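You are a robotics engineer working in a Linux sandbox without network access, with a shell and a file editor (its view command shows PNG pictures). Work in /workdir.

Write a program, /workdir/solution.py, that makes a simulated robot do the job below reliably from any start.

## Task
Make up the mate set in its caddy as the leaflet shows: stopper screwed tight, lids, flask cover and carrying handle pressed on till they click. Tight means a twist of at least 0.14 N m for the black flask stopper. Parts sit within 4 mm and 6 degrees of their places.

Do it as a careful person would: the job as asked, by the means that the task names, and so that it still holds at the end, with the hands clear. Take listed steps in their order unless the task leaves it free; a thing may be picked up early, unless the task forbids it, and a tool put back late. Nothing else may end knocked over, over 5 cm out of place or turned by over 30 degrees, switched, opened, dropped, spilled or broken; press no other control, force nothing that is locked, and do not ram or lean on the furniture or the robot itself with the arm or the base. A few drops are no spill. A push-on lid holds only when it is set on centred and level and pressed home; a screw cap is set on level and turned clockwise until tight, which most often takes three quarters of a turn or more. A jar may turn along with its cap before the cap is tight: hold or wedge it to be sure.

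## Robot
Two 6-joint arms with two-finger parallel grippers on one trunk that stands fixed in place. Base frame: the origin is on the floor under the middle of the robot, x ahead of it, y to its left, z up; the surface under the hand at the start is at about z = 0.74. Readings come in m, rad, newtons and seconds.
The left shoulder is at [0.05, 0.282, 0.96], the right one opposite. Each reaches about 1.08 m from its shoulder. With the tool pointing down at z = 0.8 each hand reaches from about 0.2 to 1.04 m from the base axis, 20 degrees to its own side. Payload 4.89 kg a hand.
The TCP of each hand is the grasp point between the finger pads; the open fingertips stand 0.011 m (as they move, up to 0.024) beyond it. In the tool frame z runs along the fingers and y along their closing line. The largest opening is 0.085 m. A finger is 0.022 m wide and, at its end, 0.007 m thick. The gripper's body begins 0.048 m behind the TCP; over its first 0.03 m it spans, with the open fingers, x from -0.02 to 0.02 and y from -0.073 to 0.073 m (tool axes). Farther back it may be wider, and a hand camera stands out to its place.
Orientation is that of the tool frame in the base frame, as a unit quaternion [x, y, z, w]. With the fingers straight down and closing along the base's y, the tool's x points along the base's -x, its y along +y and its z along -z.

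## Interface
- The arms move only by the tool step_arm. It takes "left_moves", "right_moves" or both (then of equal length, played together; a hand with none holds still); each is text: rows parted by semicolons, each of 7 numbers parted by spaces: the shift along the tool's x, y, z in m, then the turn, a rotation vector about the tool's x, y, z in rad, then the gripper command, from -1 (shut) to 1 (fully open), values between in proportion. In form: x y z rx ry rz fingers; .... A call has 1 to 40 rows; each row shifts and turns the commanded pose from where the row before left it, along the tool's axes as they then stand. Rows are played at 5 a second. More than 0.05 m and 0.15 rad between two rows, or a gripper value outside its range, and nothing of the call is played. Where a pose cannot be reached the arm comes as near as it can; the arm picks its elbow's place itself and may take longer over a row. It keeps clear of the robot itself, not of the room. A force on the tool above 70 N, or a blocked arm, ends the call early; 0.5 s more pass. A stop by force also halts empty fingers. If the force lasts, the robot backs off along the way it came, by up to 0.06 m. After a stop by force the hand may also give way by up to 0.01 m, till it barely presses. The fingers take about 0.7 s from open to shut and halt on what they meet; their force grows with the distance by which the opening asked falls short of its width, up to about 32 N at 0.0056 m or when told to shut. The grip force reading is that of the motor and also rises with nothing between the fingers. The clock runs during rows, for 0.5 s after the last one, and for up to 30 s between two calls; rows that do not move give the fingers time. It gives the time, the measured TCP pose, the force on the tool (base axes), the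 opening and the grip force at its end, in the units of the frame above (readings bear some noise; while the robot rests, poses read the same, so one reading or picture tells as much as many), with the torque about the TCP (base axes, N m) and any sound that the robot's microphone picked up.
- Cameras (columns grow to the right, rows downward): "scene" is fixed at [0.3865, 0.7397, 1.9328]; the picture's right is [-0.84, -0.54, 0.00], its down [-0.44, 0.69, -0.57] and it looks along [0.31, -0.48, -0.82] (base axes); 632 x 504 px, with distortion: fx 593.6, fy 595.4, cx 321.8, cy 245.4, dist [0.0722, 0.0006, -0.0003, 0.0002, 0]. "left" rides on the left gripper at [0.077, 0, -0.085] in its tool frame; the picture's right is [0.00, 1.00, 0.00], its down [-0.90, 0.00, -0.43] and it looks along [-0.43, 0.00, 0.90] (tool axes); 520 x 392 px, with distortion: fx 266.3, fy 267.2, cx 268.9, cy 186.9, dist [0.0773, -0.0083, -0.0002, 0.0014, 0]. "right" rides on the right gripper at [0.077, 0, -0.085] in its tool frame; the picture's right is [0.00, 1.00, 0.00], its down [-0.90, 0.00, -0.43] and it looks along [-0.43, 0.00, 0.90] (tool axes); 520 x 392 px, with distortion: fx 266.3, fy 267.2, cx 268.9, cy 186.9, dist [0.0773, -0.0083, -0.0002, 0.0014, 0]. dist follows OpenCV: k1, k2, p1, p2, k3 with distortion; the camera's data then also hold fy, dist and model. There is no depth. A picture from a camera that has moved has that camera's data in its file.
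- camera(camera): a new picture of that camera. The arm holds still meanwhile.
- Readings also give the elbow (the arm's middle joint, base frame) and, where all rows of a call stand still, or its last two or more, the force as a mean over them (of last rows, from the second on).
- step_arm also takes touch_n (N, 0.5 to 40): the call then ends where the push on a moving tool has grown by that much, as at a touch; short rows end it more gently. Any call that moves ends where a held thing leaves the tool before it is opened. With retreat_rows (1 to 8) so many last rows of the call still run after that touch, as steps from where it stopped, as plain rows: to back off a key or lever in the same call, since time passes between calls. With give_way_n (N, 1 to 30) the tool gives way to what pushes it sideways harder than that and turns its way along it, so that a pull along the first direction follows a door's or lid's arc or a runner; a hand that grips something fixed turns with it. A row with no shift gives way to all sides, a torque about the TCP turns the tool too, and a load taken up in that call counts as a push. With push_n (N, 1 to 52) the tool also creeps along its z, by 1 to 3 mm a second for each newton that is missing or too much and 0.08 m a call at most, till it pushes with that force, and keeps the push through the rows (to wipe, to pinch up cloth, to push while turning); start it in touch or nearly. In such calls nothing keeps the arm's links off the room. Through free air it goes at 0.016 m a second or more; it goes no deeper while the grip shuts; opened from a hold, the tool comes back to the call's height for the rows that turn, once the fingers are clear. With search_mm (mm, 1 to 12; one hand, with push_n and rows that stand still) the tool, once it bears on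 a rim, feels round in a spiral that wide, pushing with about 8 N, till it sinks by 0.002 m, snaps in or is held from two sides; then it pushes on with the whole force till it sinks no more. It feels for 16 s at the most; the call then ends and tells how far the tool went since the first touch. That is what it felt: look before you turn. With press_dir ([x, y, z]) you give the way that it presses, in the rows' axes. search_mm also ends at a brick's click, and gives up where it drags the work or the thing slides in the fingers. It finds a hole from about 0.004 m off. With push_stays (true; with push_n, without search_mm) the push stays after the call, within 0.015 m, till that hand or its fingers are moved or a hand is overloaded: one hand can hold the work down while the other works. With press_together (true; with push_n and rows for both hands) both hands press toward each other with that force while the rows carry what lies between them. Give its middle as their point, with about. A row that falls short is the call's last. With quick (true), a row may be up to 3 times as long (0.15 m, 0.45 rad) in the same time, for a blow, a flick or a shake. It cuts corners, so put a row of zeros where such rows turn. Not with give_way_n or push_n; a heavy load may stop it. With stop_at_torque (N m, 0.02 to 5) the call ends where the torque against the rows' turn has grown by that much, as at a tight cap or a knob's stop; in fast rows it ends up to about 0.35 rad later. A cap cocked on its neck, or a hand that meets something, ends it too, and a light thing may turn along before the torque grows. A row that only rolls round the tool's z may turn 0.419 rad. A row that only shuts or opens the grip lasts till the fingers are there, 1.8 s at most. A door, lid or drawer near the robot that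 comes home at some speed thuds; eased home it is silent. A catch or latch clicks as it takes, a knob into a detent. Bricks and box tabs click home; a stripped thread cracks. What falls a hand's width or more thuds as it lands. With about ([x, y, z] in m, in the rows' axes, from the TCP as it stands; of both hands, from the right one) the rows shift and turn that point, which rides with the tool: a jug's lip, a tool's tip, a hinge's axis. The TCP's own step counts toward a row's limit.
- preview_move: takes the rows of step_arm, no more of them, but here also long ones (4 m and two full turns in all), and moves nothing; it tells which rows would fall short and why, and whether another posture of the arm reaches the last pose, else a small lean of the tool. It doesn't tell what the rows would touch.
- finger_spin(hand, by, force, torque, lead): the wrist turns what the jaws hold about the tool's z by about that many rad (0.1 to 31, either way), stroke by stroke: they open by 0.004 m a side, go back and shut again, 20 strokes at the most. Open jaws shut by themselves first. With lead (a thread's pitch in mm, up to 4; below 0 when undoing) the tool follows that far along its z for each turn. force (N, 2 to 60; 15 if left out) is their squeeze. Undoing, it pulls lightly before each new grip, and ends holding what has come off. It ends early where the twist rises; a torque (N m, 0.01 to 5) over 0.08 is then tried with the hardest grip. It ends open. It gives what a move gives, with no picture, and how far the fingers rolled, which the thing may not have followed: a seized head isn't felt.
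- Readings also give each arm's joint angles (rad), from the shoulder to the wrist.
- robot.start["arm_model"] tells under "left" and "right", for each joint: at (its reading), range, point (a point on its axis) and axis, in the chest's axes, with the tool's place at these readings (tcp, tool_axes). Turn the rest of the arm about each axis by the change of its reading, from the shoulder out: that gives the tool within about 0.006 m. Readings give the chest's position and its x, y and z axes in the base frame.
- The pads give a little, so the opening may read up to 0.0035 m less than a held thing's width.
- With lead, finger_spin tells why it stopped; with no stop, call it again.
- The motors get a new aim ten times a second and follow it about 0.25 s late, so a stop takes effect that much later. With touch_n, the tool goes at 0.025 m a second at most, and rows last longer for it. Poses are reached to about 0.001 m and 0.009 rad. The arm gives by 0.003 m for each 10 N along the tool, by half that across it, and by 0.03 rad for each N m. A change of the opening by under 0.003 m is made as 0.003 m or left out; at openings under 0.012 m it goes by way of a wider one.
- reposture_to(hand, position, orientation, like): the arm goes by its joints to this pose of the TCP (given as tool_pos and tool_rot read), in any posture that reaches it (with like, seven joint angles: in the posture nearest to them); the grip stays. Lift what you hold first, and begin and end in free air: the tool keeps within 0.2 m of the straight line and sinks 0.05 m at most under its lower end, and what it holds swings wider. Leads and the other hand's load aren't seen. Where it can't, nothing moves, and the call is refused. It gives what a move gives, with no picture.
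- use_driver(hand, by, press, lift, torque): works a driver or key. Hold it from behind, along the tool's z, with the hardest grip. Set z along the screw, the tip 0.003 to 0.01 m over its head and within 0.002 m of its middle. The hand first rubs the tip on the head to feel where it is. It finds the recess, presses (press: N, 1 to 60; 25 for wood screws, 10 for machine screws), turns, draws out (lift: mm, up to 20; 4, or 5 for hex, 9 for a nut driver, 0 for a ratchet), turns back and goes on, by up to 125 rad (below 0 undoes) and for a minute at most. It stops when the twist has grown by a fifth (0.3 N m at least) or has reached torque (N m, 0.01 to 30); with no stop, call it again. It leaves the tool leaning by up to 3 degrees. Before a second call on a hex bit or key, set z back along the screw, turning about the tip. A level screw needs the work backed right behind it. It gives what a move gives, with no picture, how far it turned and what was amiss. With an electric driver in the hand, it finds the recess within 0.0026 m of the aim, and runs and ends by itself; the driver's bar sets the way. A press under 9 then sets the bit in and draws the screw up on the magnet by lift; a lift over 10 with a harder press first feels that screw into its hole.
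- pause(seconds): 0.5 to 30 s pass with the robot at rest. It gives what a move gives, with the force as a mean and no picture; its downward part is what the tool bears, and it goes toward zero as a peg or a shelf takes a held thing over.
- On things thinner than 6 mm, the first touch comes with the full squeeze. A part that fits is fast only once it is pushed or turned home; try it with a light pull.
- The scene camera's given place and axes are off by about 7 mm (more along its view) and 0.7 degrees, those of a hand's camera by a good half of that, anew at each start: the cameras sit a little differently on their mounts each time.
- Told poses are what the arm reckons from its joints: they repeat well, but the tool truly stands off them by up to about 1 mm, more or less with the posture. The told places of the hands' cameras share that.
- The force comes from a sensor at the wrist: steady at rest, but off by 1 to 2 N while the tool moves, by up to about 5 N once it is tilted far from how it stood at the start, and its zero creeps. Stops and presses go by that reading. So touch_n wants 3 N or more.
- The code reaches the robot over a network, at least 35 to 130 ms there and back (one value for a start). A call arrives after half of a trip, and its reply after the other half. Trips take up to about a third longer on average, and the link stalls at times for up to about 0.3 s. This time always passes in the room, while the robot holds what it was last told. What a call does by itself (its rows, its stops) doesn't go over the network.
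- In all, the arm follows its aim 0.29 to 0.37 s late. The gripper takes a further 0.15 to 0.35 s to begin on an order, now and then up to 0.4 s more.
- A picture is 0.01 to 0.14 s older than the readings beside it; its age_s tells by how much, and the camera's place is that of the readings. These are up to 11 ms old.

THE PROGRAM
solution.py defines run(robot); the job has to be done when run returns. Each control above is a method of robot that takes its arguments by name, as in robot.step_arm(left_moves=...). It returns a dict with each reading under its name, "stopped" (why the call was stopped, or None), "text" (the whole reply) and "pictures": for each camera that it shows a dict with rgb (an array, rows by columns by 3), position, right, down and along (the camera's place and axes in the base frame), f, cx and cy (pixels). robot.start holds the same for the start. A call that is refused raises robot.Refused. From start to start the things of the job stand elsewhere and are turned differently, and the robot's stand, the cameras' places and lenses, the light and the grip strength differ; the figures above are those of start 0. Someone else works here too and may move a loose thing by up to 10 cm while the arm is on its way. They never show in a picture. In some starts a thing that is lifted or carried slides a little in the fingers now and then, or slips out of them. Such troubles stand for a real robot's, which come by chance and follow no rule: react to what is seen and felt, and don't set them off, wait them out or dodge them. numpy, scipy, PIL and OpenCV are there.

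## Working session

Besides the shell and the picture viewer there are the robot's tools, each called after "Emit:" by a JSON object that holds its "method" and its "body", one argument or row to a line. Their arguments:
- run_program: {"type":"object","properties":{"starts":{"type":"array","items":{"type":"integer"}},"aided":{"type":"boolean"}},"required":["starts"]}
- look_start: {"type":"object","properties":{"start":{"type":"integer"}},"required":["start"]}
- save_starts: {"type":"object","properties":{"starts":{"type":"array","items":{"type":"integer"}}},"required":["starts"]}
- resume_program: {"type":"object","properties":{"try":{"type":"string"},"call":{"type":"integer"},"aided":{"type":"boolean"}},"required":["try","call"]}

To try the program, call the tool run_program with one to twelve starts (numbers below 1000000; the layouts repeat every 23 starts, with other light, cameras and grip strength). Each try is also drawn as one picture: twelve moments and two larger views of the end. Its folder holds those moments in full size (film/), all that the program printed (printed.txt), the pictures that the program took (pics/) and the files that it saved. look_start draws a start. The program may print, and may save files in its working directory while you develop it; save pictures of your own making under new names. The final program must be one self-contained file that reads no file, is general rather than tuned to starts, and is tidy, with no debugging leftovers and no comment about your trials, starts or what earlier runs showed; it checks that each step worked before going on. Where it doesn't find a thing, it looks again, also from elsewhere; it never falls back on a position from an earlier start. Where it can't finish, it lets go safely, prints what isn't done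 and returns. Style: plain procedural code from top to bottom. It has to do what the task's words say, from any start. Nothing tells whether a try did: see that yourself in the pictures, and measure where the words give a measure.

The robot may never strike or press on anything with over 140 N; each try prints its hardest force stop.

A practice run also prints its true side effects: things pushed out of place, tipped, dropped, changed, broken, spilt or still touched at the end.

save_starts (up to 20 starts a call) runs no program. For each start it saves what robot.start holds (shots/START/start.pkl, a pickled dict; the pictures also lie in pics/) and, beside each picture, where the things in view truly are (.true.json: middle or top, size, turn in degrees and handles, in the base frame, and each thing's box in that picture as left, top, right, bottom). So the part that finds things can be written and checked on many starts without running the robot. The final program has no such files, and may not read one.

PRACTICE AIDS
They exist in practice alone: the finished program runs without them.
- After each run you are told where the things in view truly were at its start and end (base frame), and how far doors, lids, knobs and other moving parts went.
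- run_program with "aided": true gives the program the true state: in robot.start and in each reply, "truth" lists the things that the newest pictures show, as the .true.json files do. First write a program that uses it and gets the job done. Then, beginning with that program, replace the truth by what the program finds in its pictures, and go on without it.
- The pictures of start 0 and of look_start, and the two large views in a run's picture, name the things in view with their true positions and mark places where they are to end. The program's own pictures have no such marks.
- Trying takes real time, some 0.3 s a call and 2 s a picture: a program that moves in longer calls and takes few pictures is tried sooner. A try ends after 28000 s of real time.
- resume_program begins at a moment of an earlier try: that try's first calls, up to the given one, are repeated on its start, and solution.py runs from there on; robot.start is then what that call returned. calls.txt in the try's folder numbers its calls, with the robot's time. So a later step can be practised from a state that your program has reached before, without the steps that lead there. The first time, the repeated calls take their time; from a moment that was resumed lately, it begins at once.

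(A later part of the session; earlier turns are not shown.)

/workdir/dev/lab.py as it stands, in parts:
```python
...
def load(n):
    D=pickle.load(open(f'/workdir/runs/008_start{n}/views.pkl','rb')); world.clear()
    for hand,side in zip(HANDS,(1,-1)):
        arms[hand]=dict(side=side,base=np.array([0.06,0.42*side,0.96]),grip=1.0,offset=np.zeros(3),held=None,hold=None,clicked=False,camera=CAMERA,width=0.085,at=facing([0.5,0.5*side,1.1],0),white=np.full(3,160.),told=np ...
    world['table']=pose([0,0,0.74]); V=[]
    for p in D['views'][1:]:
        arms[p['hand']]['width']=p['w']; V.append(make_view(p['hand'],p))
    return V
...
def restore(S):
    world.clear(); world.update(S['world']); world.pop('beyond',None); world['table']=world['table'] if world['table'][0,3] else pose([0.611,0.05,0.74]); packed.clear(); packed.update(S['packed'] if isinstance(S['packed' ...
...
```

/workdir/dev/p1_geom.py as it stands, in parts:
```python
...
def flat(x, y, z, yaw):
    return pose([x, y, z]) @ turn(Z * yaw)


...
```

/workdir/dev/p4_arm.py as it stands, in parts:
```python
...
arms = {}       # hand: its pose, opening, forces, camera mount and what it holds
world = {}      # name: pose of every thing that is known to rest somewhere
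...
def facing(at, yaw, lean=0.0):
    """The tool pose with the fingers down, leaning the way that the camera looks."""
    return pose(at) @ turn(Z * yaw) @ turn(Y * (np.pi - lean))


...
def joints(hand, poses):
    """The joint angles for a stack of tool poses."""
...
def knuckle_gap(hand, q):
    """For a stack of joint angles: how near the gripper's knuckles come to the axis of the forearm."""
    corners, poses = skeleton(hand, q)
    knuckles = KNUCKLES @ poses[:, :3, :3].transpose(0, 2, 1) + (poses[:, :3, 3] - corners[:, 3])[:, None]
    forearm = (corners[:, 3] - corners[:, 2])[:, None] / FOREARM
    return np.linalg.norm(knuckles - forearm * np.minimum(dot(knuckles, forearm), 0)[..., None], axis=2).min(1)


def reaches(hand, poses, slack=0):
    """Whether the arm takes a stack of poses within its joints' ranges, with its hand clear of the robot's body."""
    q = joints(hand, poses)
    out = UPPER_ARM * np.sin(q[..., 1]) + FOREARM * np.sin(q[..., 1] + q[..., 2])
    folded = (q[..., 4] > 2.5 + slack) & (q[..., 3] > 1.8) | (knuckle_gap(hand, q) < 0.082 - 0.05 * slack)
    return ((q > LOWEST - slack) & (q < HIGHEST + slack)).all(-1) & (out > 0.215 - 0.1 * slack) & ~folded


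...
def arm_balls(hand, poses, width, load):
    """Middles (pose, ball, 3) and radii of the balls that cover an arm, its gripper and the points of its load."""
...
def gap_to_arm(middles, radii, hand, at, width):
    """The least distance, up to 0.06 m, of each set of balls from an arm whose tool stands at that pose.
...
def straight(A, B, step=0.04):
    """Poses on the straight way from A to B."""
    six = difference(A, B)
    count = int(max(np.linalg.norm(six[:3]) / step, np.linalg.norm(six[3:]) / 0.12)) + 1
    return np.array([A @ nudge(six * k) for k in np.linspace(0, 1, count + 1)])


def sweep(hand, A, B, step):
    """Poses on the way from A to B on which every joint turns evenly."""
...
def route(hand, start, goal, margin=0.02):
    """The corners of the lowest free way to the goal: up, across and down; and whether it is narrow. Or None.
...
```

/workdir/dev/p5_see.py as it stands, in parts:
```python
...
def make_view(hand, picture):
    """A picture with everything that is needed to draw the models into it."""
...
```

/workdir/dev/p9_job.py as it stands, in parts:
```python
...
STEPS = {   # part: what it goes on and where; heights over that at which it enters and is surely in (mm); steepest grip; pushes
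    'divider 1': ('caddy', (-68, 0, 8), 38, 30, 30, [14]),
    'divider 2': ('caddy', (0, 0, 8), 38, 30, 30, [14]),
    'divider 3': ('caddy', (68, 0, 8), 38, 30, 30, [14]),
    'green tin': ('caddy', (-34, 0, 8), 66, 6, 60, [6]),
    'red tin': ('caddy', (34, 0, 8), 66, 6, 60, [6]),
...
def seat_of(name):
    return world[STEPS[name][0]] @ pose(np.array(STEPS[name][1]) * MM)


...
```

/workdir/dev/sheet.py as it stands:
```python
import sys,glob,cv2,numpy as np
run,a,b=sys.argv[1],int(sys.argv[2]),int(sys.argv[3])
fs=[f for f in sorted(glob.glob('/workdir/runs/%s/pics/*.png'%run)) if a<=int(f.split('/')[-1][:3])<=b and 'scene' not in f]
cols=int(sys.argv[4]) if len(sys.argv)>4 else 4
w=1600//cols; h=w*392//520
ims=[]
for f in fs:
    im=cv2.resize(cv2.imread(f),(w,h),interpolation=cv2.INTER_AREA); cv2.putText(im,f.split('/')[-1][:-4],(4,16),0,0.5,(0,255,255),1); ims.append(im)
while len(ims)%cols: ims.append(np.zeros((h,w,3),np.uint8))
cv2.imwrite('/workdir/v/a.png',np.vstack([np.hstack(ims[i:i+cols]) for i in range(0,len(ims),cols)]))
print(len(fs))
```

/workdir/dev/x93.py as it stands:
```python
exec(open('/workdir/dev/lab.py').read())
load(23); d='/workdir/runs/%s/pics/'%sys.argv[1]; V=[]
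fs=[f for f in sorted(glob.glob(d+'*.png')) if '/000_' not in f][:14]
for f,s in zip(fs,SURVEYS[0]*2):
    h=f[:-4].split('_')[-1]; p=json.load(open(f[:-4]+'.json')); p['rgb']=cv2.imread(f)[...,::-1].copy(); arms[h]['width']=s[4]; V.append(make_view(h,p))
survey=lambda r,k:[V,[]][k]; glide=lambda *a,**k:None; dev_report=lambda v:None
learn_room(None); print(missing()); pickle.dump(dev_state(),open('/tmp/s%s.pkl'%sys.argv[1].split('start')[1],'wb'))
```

Emit:
{"method": "run_program", "body": {
  "starts": [255,266,267,269,270,272,273,275]
}}

```text
start 255: the program ran to its end; ended at 1191 s after 548 calls; force stops 0; side effects: none; picture: runs/044_start255/film.png
truly, at the start (base frame, m): mate caddy middle [0.778, 0.126, 0.768], turned -177.0 degrees; caddy divider middle [0.83, 0.33, 0.784], turned 0.0 degrees; caddy divider middle [0.875, 0.33, 0.784], turned 0.0 degrees; caddy divider middle [0.92, 0.33, 0.784], turned 0.0 degrees; slim blue flask middle [0.966, 0.626, 0.767], turned 175.0 degrees; small wooden mate middle [0.702, 0.332, 0.791], turned -41.0 degrees; steel mate straw middle [0.93, 0.425, 0.826], turned -90.0 degrees; straw brush middle [0.93, 0.485, 0.814], turned -90.0 degrees; green yerba tin middle [1.036, -0.203, 0.769], turned 94.0 degrees; white pourer middle [0.791, -0.146, 0.764], turned -89.0 degrees; red sugar tin middle [0.879, -0.239, 0.789], turned -89.0 degrees; white pourer middle [0.791, -0.228, 0.764], turned 135.0 degrees; black flask stopper middle [0.661, 0.493, 0.754], turned 21.0 degrees; steel flask cover middle [0.825, 0.52, 0.771], turned 24.0 degrees; green tin lid middle [0.671, -0.137, 0.769], turned 140.0 degrees; red tin lid middle [0.68, -0.226, 0.769], turned -166.0 degrees
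truly, at the end (base frame, m): mate caddy middle [0.701, 0.07, 0.768], turned -90.0 degrees; caddy divider middle [0.712, 0.138, 0.781], turned -90.0 degrees; caddy divider middle [0.712, 0.07, 0.781], turned -90.0 degrees; caddy divider middle [0.711, 0.002, 0.781], turned -90.0 degrees; slim blue flask middle [0.71, 0.172, 0.819], turned -105.0 degrees; small wooden mate middle [0.713, -0.031, 0.788], turned -134.0 degrees; steel mate straw middle [0.662, 0.138, 0.821], turned -73.0 degrees; straw brush middle [0.661, 0.002, 0.808], turned -102.0 degrees; green yerba tin middle [0.711, 0.103, 0.786], turned 95.0 degrees; red sugar tin middle [0.713, 0.036, 0.786], turned 5.0 degrees; steel flask cover middle [0.71, 0.172, 0.894], turned -5.0 degrees; green tin lid middle [0.711, 0.103, 0.831], turned 129.0 degrees; red tin lid middle [0.713, 0.036, 0.831], turned 177.0 degrees; carrying handle middle [0.712, 0.07, 0.864], turned 90.0 degrees
The set is made up.

start 266: the program ran to its end; ended at 1161 s after 518 calls; force stops 0; side effects: none; picture: runs/044_start266/film.png
truly, at the start (base frame, m): mate caddy middle [0.818, 0.163, 0.768], turned -10.0 degrees; caddy divider middle [0.83, 0.38, 0.784], turned 0.0 degrees; caddy divider middle [0.875, 0.38, 0.784], turned 0.0 degrees; caddy divider middle [0.92, 0.38, 0.784], turned 0.0 degrees; slim blue flask middle [0.83, 0.499, 0.822], turned 78.0 degrees; small wooden mate middle [0.744, 0.343, 0.791], turned 45.0 degrees; steel mate straw middle [0.93, 0.475, 0.826], turned -90.0 degrees; straw brush middle [0.93, 0.535, 0.813], turned -90.0 degrees; green yerba tin middle [0.91, -0.054, 0.789], turned -133.0 degrees; white pourer middle [0.777, -0.08, 0.764], turned 129.0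 degrees; red sugar tin middle [0.952, -0.174, 0.789], turned -139.0 degrees; white pourer middle [0.864, -0.21, 0.764], turned -6.0 degrees; black flask stopper middle [0.73, 0.455, 0.767], turned 180.0 degrees; steel flask cover middle [0.979, 0.415, 0.767], turned -63.0 degrees; green tin lid middle [0.656, -0.098, 0.767], turned 167.0 degrees; red tin lid middle [0.661, -0.212, 0.767], turned 90.0 degrees
truly, at the end (base frame, m): mate caddy middle [0.693, 0.119, 0.768], turned 90.0 degrees; caddy divider middle [0.683, 0.051, 0.781], turned -90.0 degrees; caddy divider middle [0.683, 0.119, 0.781], turned -90.0 degrees; caddy divider middle [0.683, 0.187, 0.781], turned -90.0 degrees; slim blue flask middle [0.682, 0.017, 0.819], turned 48.0 degrees; small wooden mate middle [0.682, 0.221, 0.788], turned -38.0 degrees; steel mate straw middle [0.733, 0.051, 0.821], turned -79.0 degrees; straw brush middle [0.733, 0.187, 0.808], turned -97.0 degrees; green yerba tin middle [0.683, 0.086, 0.786], turned 94.0 degrees; red sugar tin middle [0.683, 0.155, 0.786], turned 79.0 degrees; steel flask cover middle [0.682, 0.017, 0.894], turned 104.0 degrees; green tin lid middle [0.683, 0.086, 0.831], turned 115.0 degrees; red tin lid middle [0.683, 0.155, 0.831], turned 60.0 degrees; carrying handle middle [0.683, 0.119, 0.864], turned 90.0 degrees
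The set is made up.

start 267: the program ran to its end; ended at 1329 s after 598 calls; force stops 0; side effects: none; picture: runs/044_start267/film.png
truly, at the start (base frame, m): mate caddy middle [0.826, 0.131, 0.768], turned -13.0 degrees; caddy divider middle [0.83, 0.33, 0.784], turned 0.0 degrees; caddy divider middle [0.875, 0.33, 0.784], turned 0.0 degrees; caddy divider middle [0.92, 0.33, 0.784], turned 0.0 degrees; slim blue flask middle [0.87, 0.504, 0.822], turned -79.0 degrees; small wooden mate middle [0.713, 0.33, 0.791], turned -96.0 degrees; steel mate straw middle [0.93, 0.425, 0.826], turned -90.0 degrees; straw brush middle [0.93, 0.485, 0.813], turned -90.0 degrees; green yerba tin middle [0.944, -0.077, 0.784], turned 123.0 degrees; white pourer middle [0.817, -0.127, 0.764], turned -6.0 degrees; red sugar tin middle [0.999, -0.197, 0.785], turned -141.0 degrees; white pourer middle [0.813, -0.236, 0.764], turned -92.0 degrees; black flask stopper middle [0.644, 0.461, 0.76], turned -90.0 degrees; steel flask cover middle [0.785, 0.495, 0.771], turned -165.0 degrees; green tin lid middle [0.668, -0.098, 0.766], turned 178.0 degrees; red tin lid middle [0.728, -0.232, 0.769], turned 178.0 degrees
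truly, at the end (base frame, m): mate caddy middle [0.711, 0.089, 0.768], turned -73.0 degrees; caddy divider middle [0.701, 0.157, 0.781], turned -72.0 degrees; caddy divider middle [0.721, 0.092, 0.781], turned -73.0 degrees; caddy divider middle [0.742, 0.027, 0.781], turned -72.0 degrees; slim blue flask middle [0.689, 0.189, 0.819], turned -101.0 degrees; small wooden mate middle [0.753, -0.006, 0.788], turned -168.0 degrees; steel mate straw middle [0.653, 0.142, 0.821], turned -58.0 degrees; straw brush middle [0.694, 0.012, 0.808], turned -91.0 degrees; green yerba tin middle [0.712, 0.125, 0.786], turned -87.0 degrees; red sugar tin middle [0.733, 0.06, 0.786], turned -63.0 degrees; steel flask cover middle [0.689, 0.189, 0.894], turned -178.0 degrees; green tin lid middle [0.712, 0.125, 0.831], turned -160.0 degrees; red tin lid middle [0.733, 0.06, 0.831], turned -56.0 degrees; carrying handle middle [0.721, 0.092, 0.864], turned 107.0 degrees
The set is made up.

start 269: the program ran to its end; ended at 1240 s after 571 calls; force stops 0; side effects: none; picture: runs/044_start269/film.png
truly, at the start (base frame, m): mate caddy middle [0.822, -0.066, 0.768], turned -4.0 degrees; caddy divider middle [0.83, 0.18, 0.784], turned 0.0 degrees; caddy divider middle [0.875, 0.18, 0.784], turned 0.0 degrees; caddy divider middle [0.92, 0.18, 0.784], turned 0.0 degrees; slim blue flask middle [0.854, 0.27, 0.822], turned 21.0 degrees; small wooden mate middle [0.735, 0.137, 0.791], turned -104.0 degrees; steel mate straw middle [0.93, 0.275, 0.826], turned -90.0 degrees; straw brush middle [0.93, 0.335, 0.813], turned -90.0 degrees; green yerba tin middle [0.892, -0.348, 0.789], turned 87.0 degrees; white pourer middle [0.852, -0.252, 0.764],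 turned -161.0 degrees; red sugar tin middle [1.01, -0.27, 0.784], turned -168.0 degrees; white pourer middle [0.825, -0.39, 0.764], turned -90.0 degrees; black flask stopper middle [0.761, 0.321, 0.765], turned -15.0 degrees; steel flask cover middle [0.67, 0.347, 0.769], turned -45.0 degrees; green tin lid middle [0.729, -0.314, 0.769], turned -77.0 degrees; red tin lid middle [0.74, -0.39, 0.769], turned -180.0 degrees
truly, at the end (base frame, m): mate caddy middle [0.732, -0.074, 0.768], turned 73.0 degrees; caddy divider middle [0.702, -0.136, 0.781], turned -107.0 degrees; caddy divider middle [0.722, -0.071, 0.781], turned -107.0 degrees; caddy divider middle [0.742, -0.006, 0.781], turned -107.0 degrees; slim blue flask middle [0.692, -0.17, 0.819], turned -22.0 degrees; small wooden mate middle [0.752, 0.026, 0.788], turned 166.0 degrees; steel mate straw middle [0.75, -0.151, 0.821], turned -31.0 degrees; straw brush middle [0.79, -0.02, 0.808], turned -94.0 degrees; green yerba tin middle [0.714, -0.103, 0.786], turned 163.0 degrees; red sugar tin middle [0.734, -0.037, 0.786], turned -95.0 degrees; steel flask cover middle [0.692, -0.17, 0.894], turned -56.0 degrees; green tin lid middle [0.714, -0.103, 0.831], turned 169.0 degrees; red tin lid middle [0.734, -0.037, 0.831], turned -82.0 degrees; carrying handle middle [0.722, -0.071, 0.864], turned 73.0 degrees
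The set is made up.

start 270: the program ran to its end; ended at 1466 s after 601 calls; force stops 0; side effects: mate flask on the floor; mate stopper on the floor; picture: runs/044_start270/film.png
truly, at the start (base frame, m): mate caddy middle [0.795, 0.007, 0.768], turned 9.0 degrees; caddy divider middle [0.83, 0.226, 0.784], turned 0.0 degrees; caddy divider middle [0.875, 0.226, 0.784], turned 0.0 degrees; caddy divider middle [0.92, 0.226, 0.784], turned 0.0 degrees; slim blue flask middle [0.846, 0.409, 0.822], turned -168.0 degrees; small wooden mate middle [0.745, 0.185, 0.791], turned -77.0 degrees; steel mate straw middle [0.93, 0.321, 0.826], turned -90.0 degrees; straw brush middle [0.93, 0.381, 0.813], turned -90.0 degrees; green yerba tin middle [0.891, -0.208, 0.789], turned -122.0 degrees; white pourer middle [1.01, -0.198, 0.758], turned 75.0 degrees; red sugar tin middle [1.021, -0.33, 0.783], turned -17.0 degrees; white pourer middle [0.825, -0.34, 0.764], turned -90.0 degrees; black flask stopper middle [0.794, 0.313, 0.765], turned 5.0 degrees; steel flask cover middle [0.675, 0.443, 0.766], turned -18.0 degrees; green tin lid middle [0.703, -0.233, 0.769], turned -84.0 degrees; red tin lid middle [0.657, -0.338, 0.766], turned -101.0 degrees
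truly, at the end (base frame, m): mate caddy middle [0.771, -0.022, 0.768], turned 73.0 degrees; caddy divider middle [0.741, -0.084, 0.781], turned -107.0 degrees; caddy divider middle [0.761, -0.019, 0.781], turned -108.0 degrees; caddy divider middle [0.782, 0.046, 0.781], turned -107.0 degrees; slim blue flask middle [0.509, -0.498, 0.027], turned 92.0 degrees; small wooden mate middle [0.792, 0.079, 0.788], turned -8.0 degrees; steel mate straw middle [0.93, 0.321, 0.826], turned -90.0 degrees; straw brush middle [0.93, 0.381, 0.814], turned -90.0 degrees; green yerba tin middle [0.751, -0.051, 0.786], turned -48.0 degrees; white pourer middle [1.007, -0.199, 0.755], turned 74.0 degrees; red sugar tin middle [0.772, 0.014, 0.786], turned 28.0 degrees; white pourer middle [0.823, -0.343, 0.764], turned -89.0 degrees; black flask stopper middle [0.582, -0.496, 0.027], turned -88.0 degrees; steel flask cover middle [0.675, 0.443, 0.766], turned -18.0 degrees; green tin lid middle [0.699, -0.239, 0.769], turned -82.0 degrees; red tin lid middle [0.655, -0.343, 0.766], turned -105.0 degrees
Stopped: the flask is not to be seen.
Not done: flask, stopper, pourer 1, pourer 2, red lid, green lid, cover, straw, brush, handle.

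start 272: the program ran to its end; ended at 1329 s after 616 calls; force stops 0; side effects: none; picture: runs/044_start272/film.png
truly, at the start (base frame, m): mate caddy middle [0.846, 0.021, 0.768], turned -170.0 degrees; caddy divider middle [0.832, 0.174, 0.784], turned 2.0 degrees; caddy divider middle [0.877, 0.176, 0.784], turned 2.0 degrees; caddy divider middle [0.922, 0.177, 0.784], turned 2.0 degrees; slim blue flask middle [0.815, 0.341, 0.822], turned -40.0 degrees; small wooden mate middle [0.729, 0.166, 0.791], turned 173.0 degrees; steel mate straw middle [0.929, 0.273, 0.826], turned -88.0 degrees; straw brush middle [0.927, 0.333, 0.813], turned -88.0 degrees; green yerba tin middle [0.861, -0.305, 0.789], turned 175.0 degrees; white pourer middle [1.002, -0.379, 0.761], turned 70.0 degrees; red sugar tin middle [0.832, -0.414, 0.789], turned -93.0 degrees; white pourer middle [1.001, -0.275, 0.761], turned -107.0 degrees; black flask stopper middle [0.651, 0.252, 0.754], turned -74.0 degrees; steel flask cover middle [0.726, 0.336, 0.771], turned -76.0 degrees; green tin lid middle [0.709, -0.253, 0.769], turned 18.0 degrees; red tin lid middle [0.738, -0.356, 0.769], turned -38.0 degrees
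truly, at the end (base frame, m): mate caddy middle [0.721, -0.048, 0.768], turned -107.0 degrees; caddy divider middle [0.752, 0.014, 0.781], turned -107.0 degrees; caddy divider middle [0.732, -0.051, 0.781], turned -107.0 degrees; caddy divider middle [0.712, -0.116, 0.781], turned -107.0 degrees; slim blue flask middle [0.761, 0.046, 0.819], turned -54.0 degrees; small wooden mate middle [0.702, -0.149, 0.788], turned 71.0 degrees; steel mate straw middle [0.703, 0.028, 0.821], turned -87.0 degrees; straw brush middle [0.664, -0.101, 0.808], turned -107.0 degrees; green yerba tin middle [0.742, -0.019, 0.786], turned -116.0 degrees; red sugar tin middle [0.722, -0.083, 0.786], turned 38.0 degrees; steel flask cover middle [0.761, 0.046, 0.894], turned -102.0 degrees; green tin lid middle [0.742, -0.019, 0.831], turned 0.0 degrees; red tin lid middle [0.722, -0.083, 0.831], turned 6.0 degrees; carrying handle middle [0.731, -0.051, 0.864], turned 73.0 degrees
The set is made up.

start 273: the program ran to its end; ended at 1205 s after 559 calls; force stops 0; side effects: none; picture: runs/044_start273/film.png
truly, at the start (base frame, m): mate caddy middle [0.809, 0.123, 0.768], turned -157.0 degrees; caddy divider middle [0.83, 0.33, 0.784], turned 0.0 degrees; caddy divider middle [0.875, 0.33, 0.784], turned 0.0 degrees; caddy divider middle [0.92, 0.33, 0.784], turned 0.0 degrees; slim blue flask middle [1.067, 0.362, 0.767], turned 93.0 degrees; small wooden mate middle [0.745, 0.327, 0.791], turned -90.0 degrees; steel mate straw middle [0.93, 0.425, 0.826], turned -90.0 degrees; straw brush middle [0.93, 0.485, 0.814], turned -90.0 degrees; green yerba tin middle [0.91, -0.145, 0.789], turned -90.0 degrees; white pourer middle [0.913, -0.24,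 0.764], turned 113.0 degrees; red sugar tin middle [1.011, -0.161, 0.784], turned -56.0 degrees; white pourer middle [0.815, -0.258, 0.764], turned 101.0 degrees; black flask stopper middle [0.99, 0.52, 0.754], turned -82.0 degrees; steel flask cover middle [0.722, 0.505, 0.771], turned -128.0 degrees; green tin lid middle [0.659, -0.099, 0.764], turned 64.0 degrees; red tin lid middle [0.726, -0.198, 0.769], turned 134.0 degrees
truly, at the end (base frame, m): mate caddy middle [0.712, 0.076, 0.768], turned -73.0 degrees; caddy divider middle [0.703, 0.144, 0.781], turned -73.0 degrees; caddy divider middle [0.723, 0.079, 0.781], turned -74.0 degrees; caddy divider middle [0.743, 0.014, 0.781], turned -73.0 degrees; slim blue flask middle [0.693, 0.174, 0.819], turned 47.0 degrees; small wooden mate middle [0.752, -0.019, 0.788], turned -163.0 degrees; steel mate straw middle [0.656, 0.129, 0.821], turned -59.0 degrees; straw brush middle [0.695, -0.001, 0.808], turned -91.0 degrees; green yerba tin middle [0.713, 0.111, 0.786], turned 6.0 degrees; red sugar tin middle [0.733, 0.046, 0.786], turned -123.0 degrees; steel flask cover middle [0.693, 0.174, 0.894], turned -141.0 degrees; green tin lid middle [0.713, 0.111, 0.831], turned 52.0 degrees; red tin lid middle [0.733, 0.046, 0.831], turned 121.0 degrees; carrying handle middle [0.723, 0.079, 0.864], turned 107.0 degrees
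The set is made up.

start 275: the program ran to its end; ended at 1463 s after 621 calls; force stops 0; side effects: none; picture: runs/044_start275/film.png
truly, at the start (base frame, m): mate caddy middle [0.751, 0.135, 0.768], turned -93.0 degrees; caddy divider middle [0.833, 0.378, 0.784], turned 1.0 degrees; caddy divider middle [0.878, 0.379, 0.784], turned 1.0 degrees; caddy divider middle [0.923, 0.379, 0.784], turned 1.0 degrees; slim blue flask middle [0.72, 0.666, 0.767], turned -175.0 degrees; small wooden mate middle [0.721, 0.397, 0.791], turned 90.0 degrees; steel mate straw middle [0.932, 0.474, 0.826], turned -89.0 degrees; straw brush middle [0.931, 0.534, 0.814], turned -89.0 degrees; green yerba tin middle [0.91, -0.095, 0.789], turned -90.0 degrees; white pourer middle [0.777, -0.222, 0.764], turned 93.0 degrees; red sugar tin middle [0.986, -0.128, 0.789], turned 85.0 degrees; white pourer middle [0.995, -0.05, 0.759], turned -101.0 degrees; black flask stopper middle [0.873, 0.616, 0.76], turned 179.0 degrees; steel flask cover middle [0.688, 0.568, 0.768], turned 109.0 degrees; green tin lid middle [0.689, -0.099, 0.769], turned 73.0 degrees; red tin lid middle [0.661, -0.207, 0.767], turned 97.0 degrees
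truly, at the end (base frame, m): mate caddy middle [0.691, 0.121, 0.768], turned 90.0 degrees; caddy divider middle [0.681, 0.189, 0.781], turned -90.0 degrees; slim blue flask middle [0.68, 0.019, 0.819], turned 14.0 degrees; small wooden mate middle [0.681, 0.222, 0.788], turned -8.0 degrees; steel mate straw middle [0.731, 0.053, 0.821], turned -80.0 degrees; straw brush middle [0.73, 0.188, 0.808], turned -94.0 degrees; red sugar tin middle [0.681, 0.155, 0.786], turned 123.0 degrees; steel flask cover middle [0.68, 0.019, 0.894], turned 120.0 degrees; green tin lid middle [0.681, 0.086, 0.831], turned 44.0 degrees; red tin lid middle [0.681, 0.155, 0.831], turned -172.0 degrees; carrying handle middle [0.681, 0.121, 0.864], turned 90.0 degrees
The set is made up.
```

```bash
grep -v " -$" /tmp/x94.txt | cut -c1-150
```

```text
== 255 16 [710.4  70. ]
== 25 8 [721.  70.]
0 [1017.  115.] top [-100.   -0.] right w8 m-6.6 | None 1.8 1.0
1 [976.8 333.9] top [-76.5 -64.4] left w20 m-4.1 | ('left', 'm0.2', array([ 1.8, 12. ])) 1.5 1.3
== 71 28 [711.  70.]
2 [1017.   10.] top [-100.   -0.] left w20 m-2.2 | ('left', 'm2.2', array([ 3., 12.])) 1.7 1.4
7 [910.1 401.9] top [  -0.1 -100. ] left w20 m-1.5 | ('left', 'm5.5', array([ 3.9, 12. ])) 1.6 0.3
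== 51 14 [681.4 120. ]
0 [972.  85.] top [-100.   -0.] left w8 m-13.9 | None 2.3 1.0
2 [910.1 371.9] top [  -0.1 -100. ] left w8 m-9.9 | ('left', 'm5.2', array([ 3.9, 12. ])) 2.1 0.3
3 [910.1 311.9] top [  -0.1 -100. ] left w8 m-12.0 | ('left', 'm3.5', array([ 3.4, 12. ])) 2.4 0.5
```

```bash
cd /workdir; awk '$1>=205 && $1<=400' runs/044_start270/calls.txt | awk '{printf "%s:%s%s ", $1,$2,($4=="camera"?"c":"")} END{print ""}'; ls runs/044_start270/pics/*.png | awk -F/ '{print substr($4,1,5)}' | tr '\n' ' '; python dev/sheet.py 044_start270 245 345 6
```

```text
205:463.5 206:463.5c 207:465.9 208:467.4 209:467.4c 210:474.1 211:474.1c 212:476.6 213:477.5 214:477.5c 215:478.5 216:484.4 217:486.1 218:488.2 219:489.6 220:489.7c 221:491.2 222:495.6 223:495.7c 224:501.6 225:501.7c 226:509.9 227:509.9c 228:512.6 229:517.3 230:517.3c 231:518.3 232:521.3 233:521.4c 234:523.1 235:524.6 236:524.6c 237:530.4 238:530.5c 239:533.1 240:534.0 241:534.0c 242:535.1 243:537.2 244:538.6 245:540.1 246:546.7 247:548.4 248:553.9 249:554.0c 250:554.9 251:558.0 252:558.0c 253:560.4 254:561.9 255:568.0 256:568.0c 257:569.2 258:571.1 259:573.3 260:580.0 261:581.5 262:587.5 263:589.8 264:596.5 265:598.6 266:604.6 267:606.1 268:612.8 269:614.8 270:620.7 271:622.2 272:625.2 273:626.7 274:629.4 275:631.7 276:632.9 277:634.2 278:635.5 279:636.7 280:638.2 281:639.6 282:645.8 283:651.1 284:652.4 285:653.6 286:660.2 287:665.6 288:665.6c 289:668.4 290:668.4c 291:673.3 292:673.4c 293:680.6 294:680.6c 295:684.8 296:684.8c 297:692.4 298:692.4c 299:698.6 300:698.6c 301:702.9 302:707.2 303:707.3c 304:710.0 305:710.0c 306:714.7 307:714.8c 308:721.7 309:721.8c 310:725.9 311:726.0c 312:733.5 313:733.5c 314:739.7 315:739.7c 316:747.6 317:748.6 318:754.2 319:754.2c 320:757.2 321:757.2c 322:760.5 323:760.6c 324:762.5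 325:763.4 326:767.9 327:767.9c 328:771.0 329:771.0c 330:775.1 331:775.2c 332:779.5 333:779.5c 334:784.1 335:784.1c 336:787.0 337:787.1c 338:792.4 339:792.4c 340:797.8 341:800.6 342:800.7c 343:803.8 344:803.9c 345:808.1 346:808.2c 347:812.3 348:812.4c 349:815.3 350:815.3c 351:820.6 352:820.7c 353:824.2 354:825.1 355:830.4 356:833.7 357:833.8c 358:836.5 359:836.5c 360:841.2 361:841.3c 362:848.2 363:848.2c 364:852.3 365:852.4c 366:859.9 367:860.0c 368:866.1 369:866.1c 370:870.4 371:874.2 372:874.2c 373:876.9 374:877.0c 375:881.7 376:881.7c 377:888.8 378:888.9c 379:892.8 380:892.8c 381:900.4 382:900.4c 383:906.6 384:906.6c 385:911.9 386:912.8 387:917.7 388:920.5 389:920.6c 390:923.7 391:923.8c 392:928.1 393:928.1c 394:932.6 395:932.7c 396:937.0 397:937.1c 398:940.0 399:940.0c 400:945.3 
000_l 000_r 000_s 006_l 009_l 011_l 015_l 017_l 020_l 023_l 027_r 029_r 032_r 035_r 037_r 040_r 043_r 049_l 052_l 056_l 058_l 064_l 068_l 072_l 075_l 078_l 081_l 088_l 092_l 095_l 098_l 101_l 104_l 111_l 114_l 118_l 121_l 123_l 127_l 133_l 138_r 140_r 143_r 146_r 149_r 153_r 155_r 158_r 165_r 168_r 170_r 173_r 176_r 179_r 183_r 185_r 188_r 195_r 199_l 202_l 205_l 208_l 212_l 215_l 217_l 220_l 227_l 230_l 232_l 234_l 238_l 241_l 244_l 246_l 249_l 256_l 259_l 261_l 264_l 267_l 270_l 273_l 275_l 278_l 287_r 290_r 295_l 330_l 332_l 334_l 336_l 338_l 340_l 342_l 346_r 348_r 350_r 352_r 354_r 356_r 358_r 363_l 365_l 367_l 371_l 373_l 375_l 377_l 379_l 382_l 384_l 387_r 389_r 391_r 393_r 395_r 397_r 403_l 405_l 407_l 409_l 411_l 413_l 415_l 419_r 421_r 423_r 425_r 427_r 429_r 431_r 437_l 439_l 441_l 443_l 445_l 447_l 449_l 452_r 454_r 456_r 458_r 460_r 463_r 468_l 470_l 472_l 474_l 476_l 478_l 480_l 483_r 485_r 488_r 490_r 492_r 494_r 499_l 501_l 503_l 505_l 507_l 509_l 512_l 515_r 517_r 519_r 521_r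 523_r 525_r 527_r 532_l 535_l 537_l 539_l 541_l 543_l 545_l 548_r 550_r 552_r 554_r 556_r 559_r 561_r 566_l 568_l 570_l 572_l 574_l 576_l 578_l 581_r 583_r 585_r 587_r 590_r 592_r 597_l 599_l 601_l 603_l 605_l 607_l 609_l 612_r 614_r 617_r 619_r 621_r 623_r 628_l 630_l 632_l 634_l 636_l 638_l 640_l 643_r 645_r 648_r 650_r 652_r 654_r 656_r 21
```

View /workdir/v/a.png

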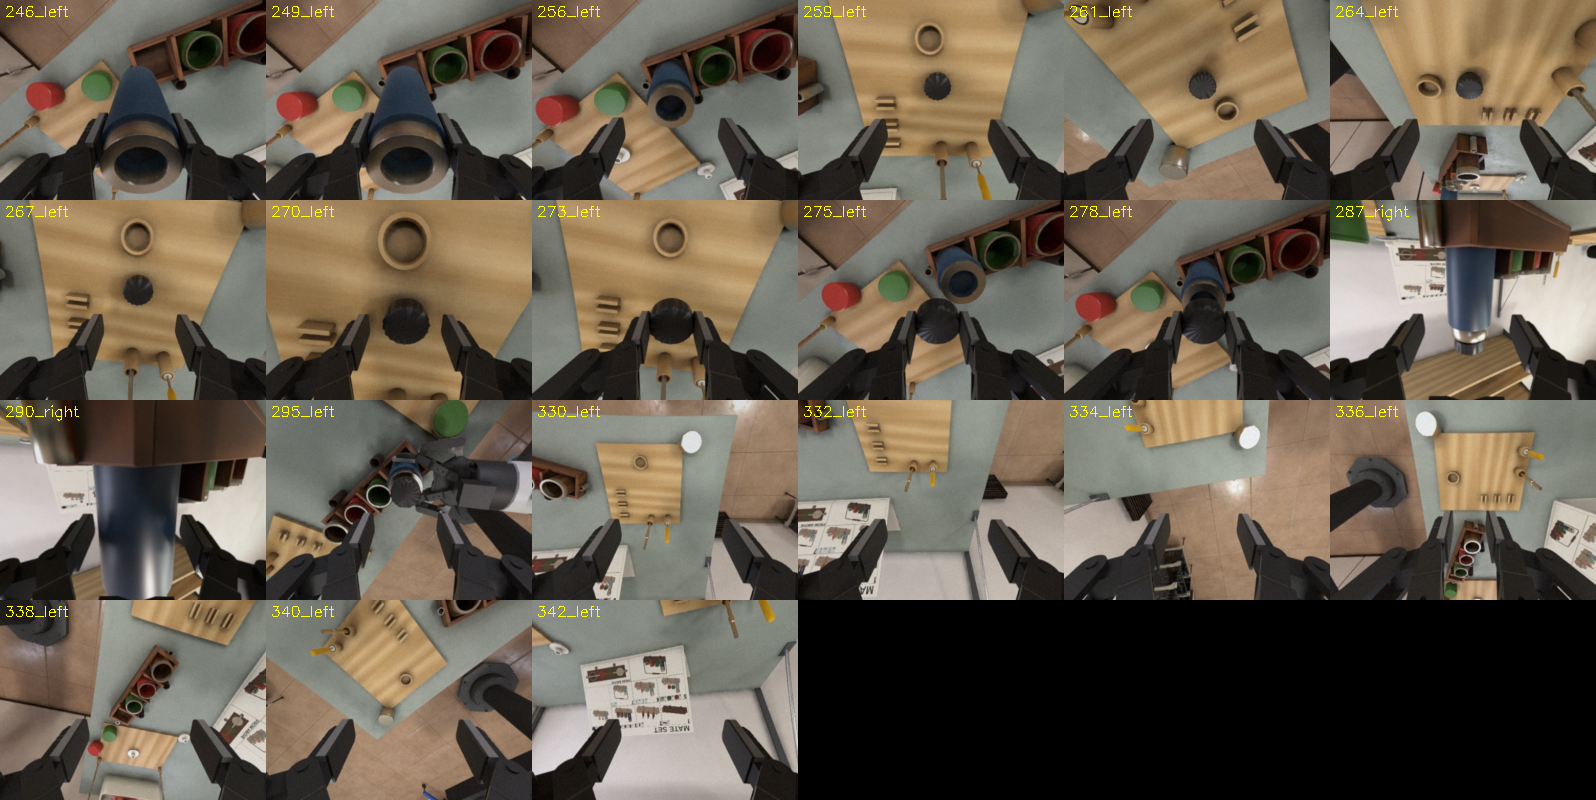

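View /workdir/runs/044_start270/film.png

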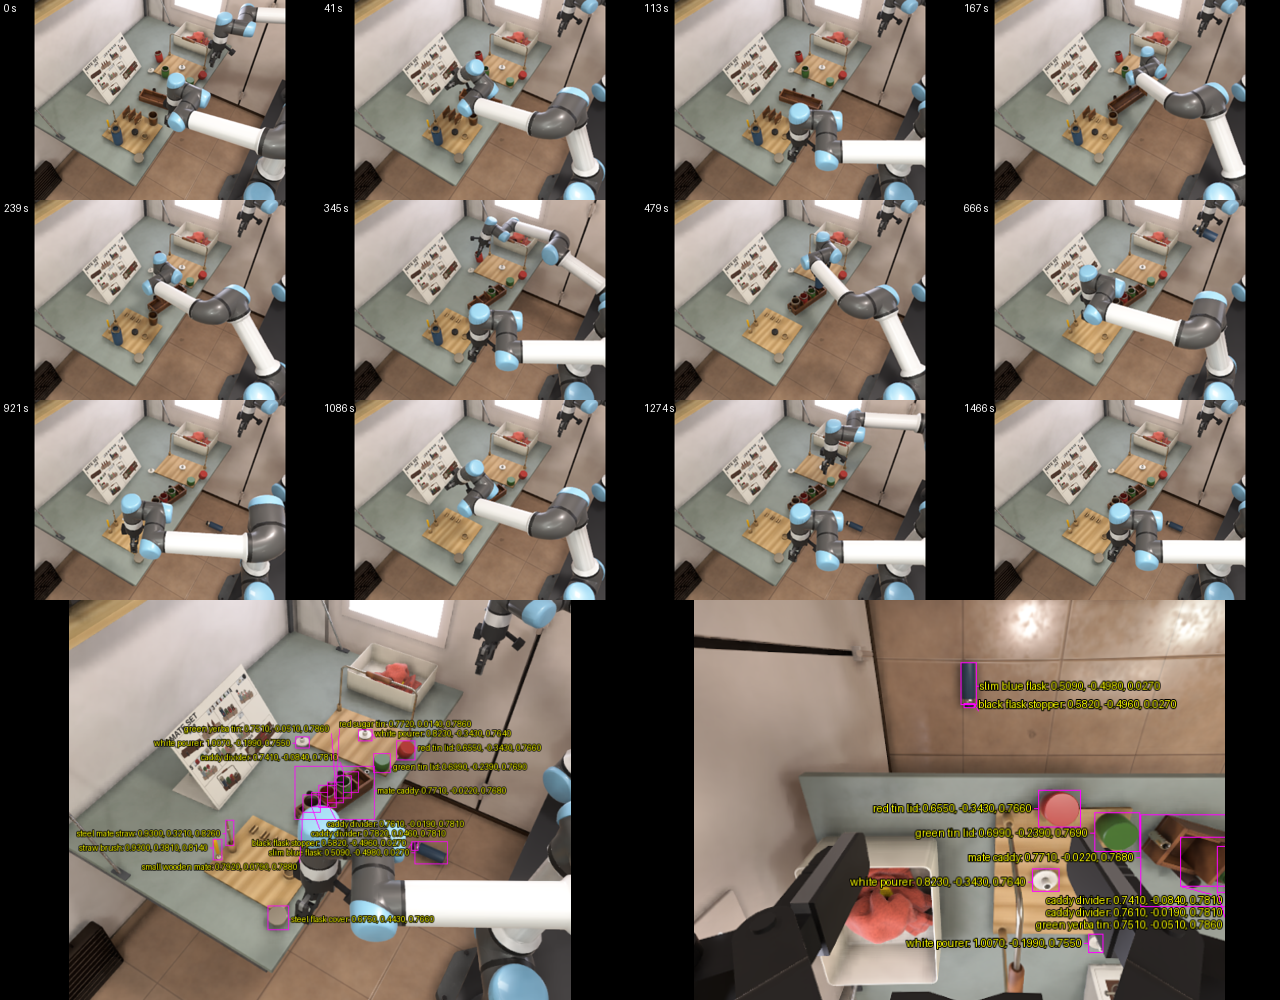

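```bash
cd /workdir/dev; export OMP_NUM_THREADS=1 OPENBLAS_NUM_THREADS=1; cat > x95.py <<'EOF'
exec(open('/workdir/dev/lab.py').read())
restore(pickle.load(open('/tmp/s270.pkl','rb'))); d='/workdir/runs/044_start270/pics/'
world['caddy']=flat(0.7612,-0.019,0.74,np.radians(73))
for name in list(STEPS)[:8]: world[name]=seat_of(name)
for f,h,w in (('290_right','right',0.055),('295_left','left',0.056)):
    p=json.load(open(d+f+'.json')); p['rgb']=cv2.imread(d+f+'.png')[...,::-1].copy(); arms[h]['width']=w; arms[h]['at']=make_view(h,p)['tool']
np.set_printoptions(precision=2)
print(arms['right']['at'][:3,3],arms['right']['at'][:3,2],joints('right',arms['right']['at']))
start,up,down,goal,narrow=route('left',arms['left']['at'],facing([0.5,0.5,1.1],0))
way=np.concatenate([straight(start,up,0.047),[up],sweep('left',up,down,0.047),[down],straight(down,goal,0.047),[goal]])
print(narrow,len(way))
for T in way:
    q=joints('left',T[None]); b=arm_balls('left',T[None],0.056,None)
    print(T[:3,3],q[0],'apart %.0f'%(1000*gap_to_arm(*b,'right',arms['right']['at'],0.055)[0]),'kn %.0f'%(knuckle_gap('left',q)[0]*1000), reaches('left',T[None]))
EOF
timeout 60 python x93.py 044_start270; python x95.py; cut -c1-60 ../runs/044_start270/pics/330_left.json; grep -n "def screw_tight" -A34 p9_job.py
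```

```text
[]
[ 0.73 -0.11  0.84] [ 0.87  0.46 -0.17] [ 0.13  1.06  1.85  4.29  1.22 -0.06]
False 28
[ 0.73 -0.12  0.99] [0.52 1.01 0.46 1.46 1.57 2.62] apart 60 kn 211 [ True]
[ 0.73 -0.12  0.99] [0.52 1.01 0.46 1.46 1.57 2.62] apart 60 kn 211 [ True]
[ 0.73 -0.12  0.99] [0.52 1.01 0.46 1.46 1.57 2.62] apart 60 kn 211 [ True]
[ 0.73 -0.12  0.99] [0.52 1.01 0.46 1.46 1.57 2.62] apart 60 kn 211 [ True]
[ 0.74 -0.08  1.  ] [0.47 0.95 0.53 1.47 1.57 2.46] apart 60 kn 218 [ True]
[ 0.76 -0.04  1.02] [0.42 0.89 0.6  1.48 1.57 2.31] apart 60 kn 225 [ True]
[0.76 0.01 1.03] [0.37 0.83 0.66 1.49 1.57 2.15] apart 60 kn 227 [ True]
[0.77 0.05 1.05] [0.32 0.77 0.73 1.5  1.57 2.  ] apart 60 kn 220 [ True]
[0.77 0.09 1.06] [0.27 0.72 0.8  1.51 1.57 1.84] apart 60 kn 213 [ True]
[0.76 0.13 1.07] [0.22 0.66 0.87 1.53 1.57 1.69] apart 60 kn 206 [ True]
[0.76 0.17 1.08] [0.17 0.6  0.94 1.54 1.57 1.53] apart 60 kn 200 [ True]
[0.75 0.2  1.09] [0.12 0.54 1.   1.55 1.57 1.38] apart 60 kn 195 [ True]
[0.74 0.24 1.1 ] [0.07 0.49 1.07 1.56 1.57 1.22] apart 60 kn 191 [ True]
[0.73 0.27 1.11] [0.02 0.43 1.14 1.57 1.57 1.07] apart 60 kn 188 [ True]
[0.71 0.31 1.11] [-0.03  0.37  1.21  1.58  1.57  0.91] apart 60 kn 187 [ True]
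[0.69 0.34 1.12] [-0.08  0.31  1.28  1.59  1.57  0.76] apart 60 kn 186 [ True]
[0.67 0.37 1.12] [-0.13  0.25  1.34  1.6   1.57  0.6 ] apart 60 kn 186 [ True]
[0.65 0.39 1.12] [-0.18  0.2   1.41  1.61  1.57  0.45] apart 60 kn 186 [ True]
[0.63 0.42 1.12] [-0.23  0.14  1.48  1.62  1.57  0.29] apart 60 kn 187 [ True]
[0.6  0.44 1.12] [-0.28  0.08  1.55  1.63  1.57  0.14] apart 60 kn 190 [ True]
[0.58 0.46 1.12] [-0.33  0.02  1.61  1.64  1.57 -0.02] apart 60 kn 193 [ True]
[0.55 0.47 1.11] [-0.38 -0.03  1.68  1.65  1.57 -0.17] apart 60 kn 198 [ True]
[0.53 0.49 1.11] [-0.43 -0.09  1.75  1.66  1.57 -0.33] apart 60 kn 203 [ True]
[0.5 0.5 1.1] [-0.48 -0.15  1.82  1.67  1.57 -0.48] apart 60 kn 210 [ True]
[0.5 0.5 1.1] [-0.48 -0.15  1.82  1.67  1.57 -0.48] apart 60 kn 210 [ True]
[0.5 0.5 1.1] [-0.48 -0.15  1.82  1.67  1.57 -0.48] apart 60 kn 210 [ True]
[0.5 0.5 1.1] [-0.48 -0.15  1.82  1.67  1.57 -0.48] apart 60 kn 210 [ True]
[0.5 0.5 1.1] [-0.48 -0.15  1.82  1.67  1.57 -0.48] apart 60 kn 210 [ True]
{"position": [0.6427, 0.3899, 1.176], "right": [0.0, 1.0, -0
292:def screw_tight(robot):
293-    """One hand holds the flask while the other screws the stopper in."""
294-    helper, tool, stroke = plan_screwing()
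295-    worker, flask = other(helper), world['flask']
296-    log('screw', helper, tool[:3, 3] * 1000, tool[:3, 2] * 100, len(stroke))  # DEV
297-    park(robot, worker)
298-    close_on(robot, helper, 'flask', inverse(flask) @ tool, 0.0552, 0.075)
299-    across = arms[helper]['at'][:3, 1]
300-    move_in_mind('flask', pose(across * (across @ (world['flask'] - flask)[:3, 3])) @ flask)
301-    try:
302-        set_fingers(robot, worker, 0.056)
303-        travel(robot, worker, stroke[0] @ pose(-Z * STANDOFF))
304-        views = [look(robot, worker)]
305-        seen = next((name for name in ('flask', 'stopper') if confirm(name, views)), 'flask')
306-        dev_truth_host('flask')  # DEV
307-        top = pose((world[seen] - flask)[:3, 3] * [1, 1, 0]) @ stroke[0]
308-        glide(robot, worker, top @ pose(-Z * 0.03))
309-        if glide(robot, worker, top, touch_n=6):
310-            raise Trouble('the fingers met something at the stopper')
311-        turn_stopper(robot, worker, top, (len(stroke) - 1) * np.pi / 12)
312-        packed['stopper'] = ('flask', pose(Z * 0.129))
313-        world['stopper'] = world['flask'] @ packed['stopper'][1]
314-    finally:
315-        let_go(robot, worker, 0.056)
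316-        look(robot, worker)  # DEV
317-        dev_twist()  # DEV
318-        park(robot, worker)
319-        let_go(robot, helper, 0.075)
320-
321-
322-# ---------------------------------------------------------------- the job
323-
324-TIGHT = 0.14
325-CLICKING = (*CAPS, 'handle')
326-SNUG = (*DIVIDERS, *POURERS)
```

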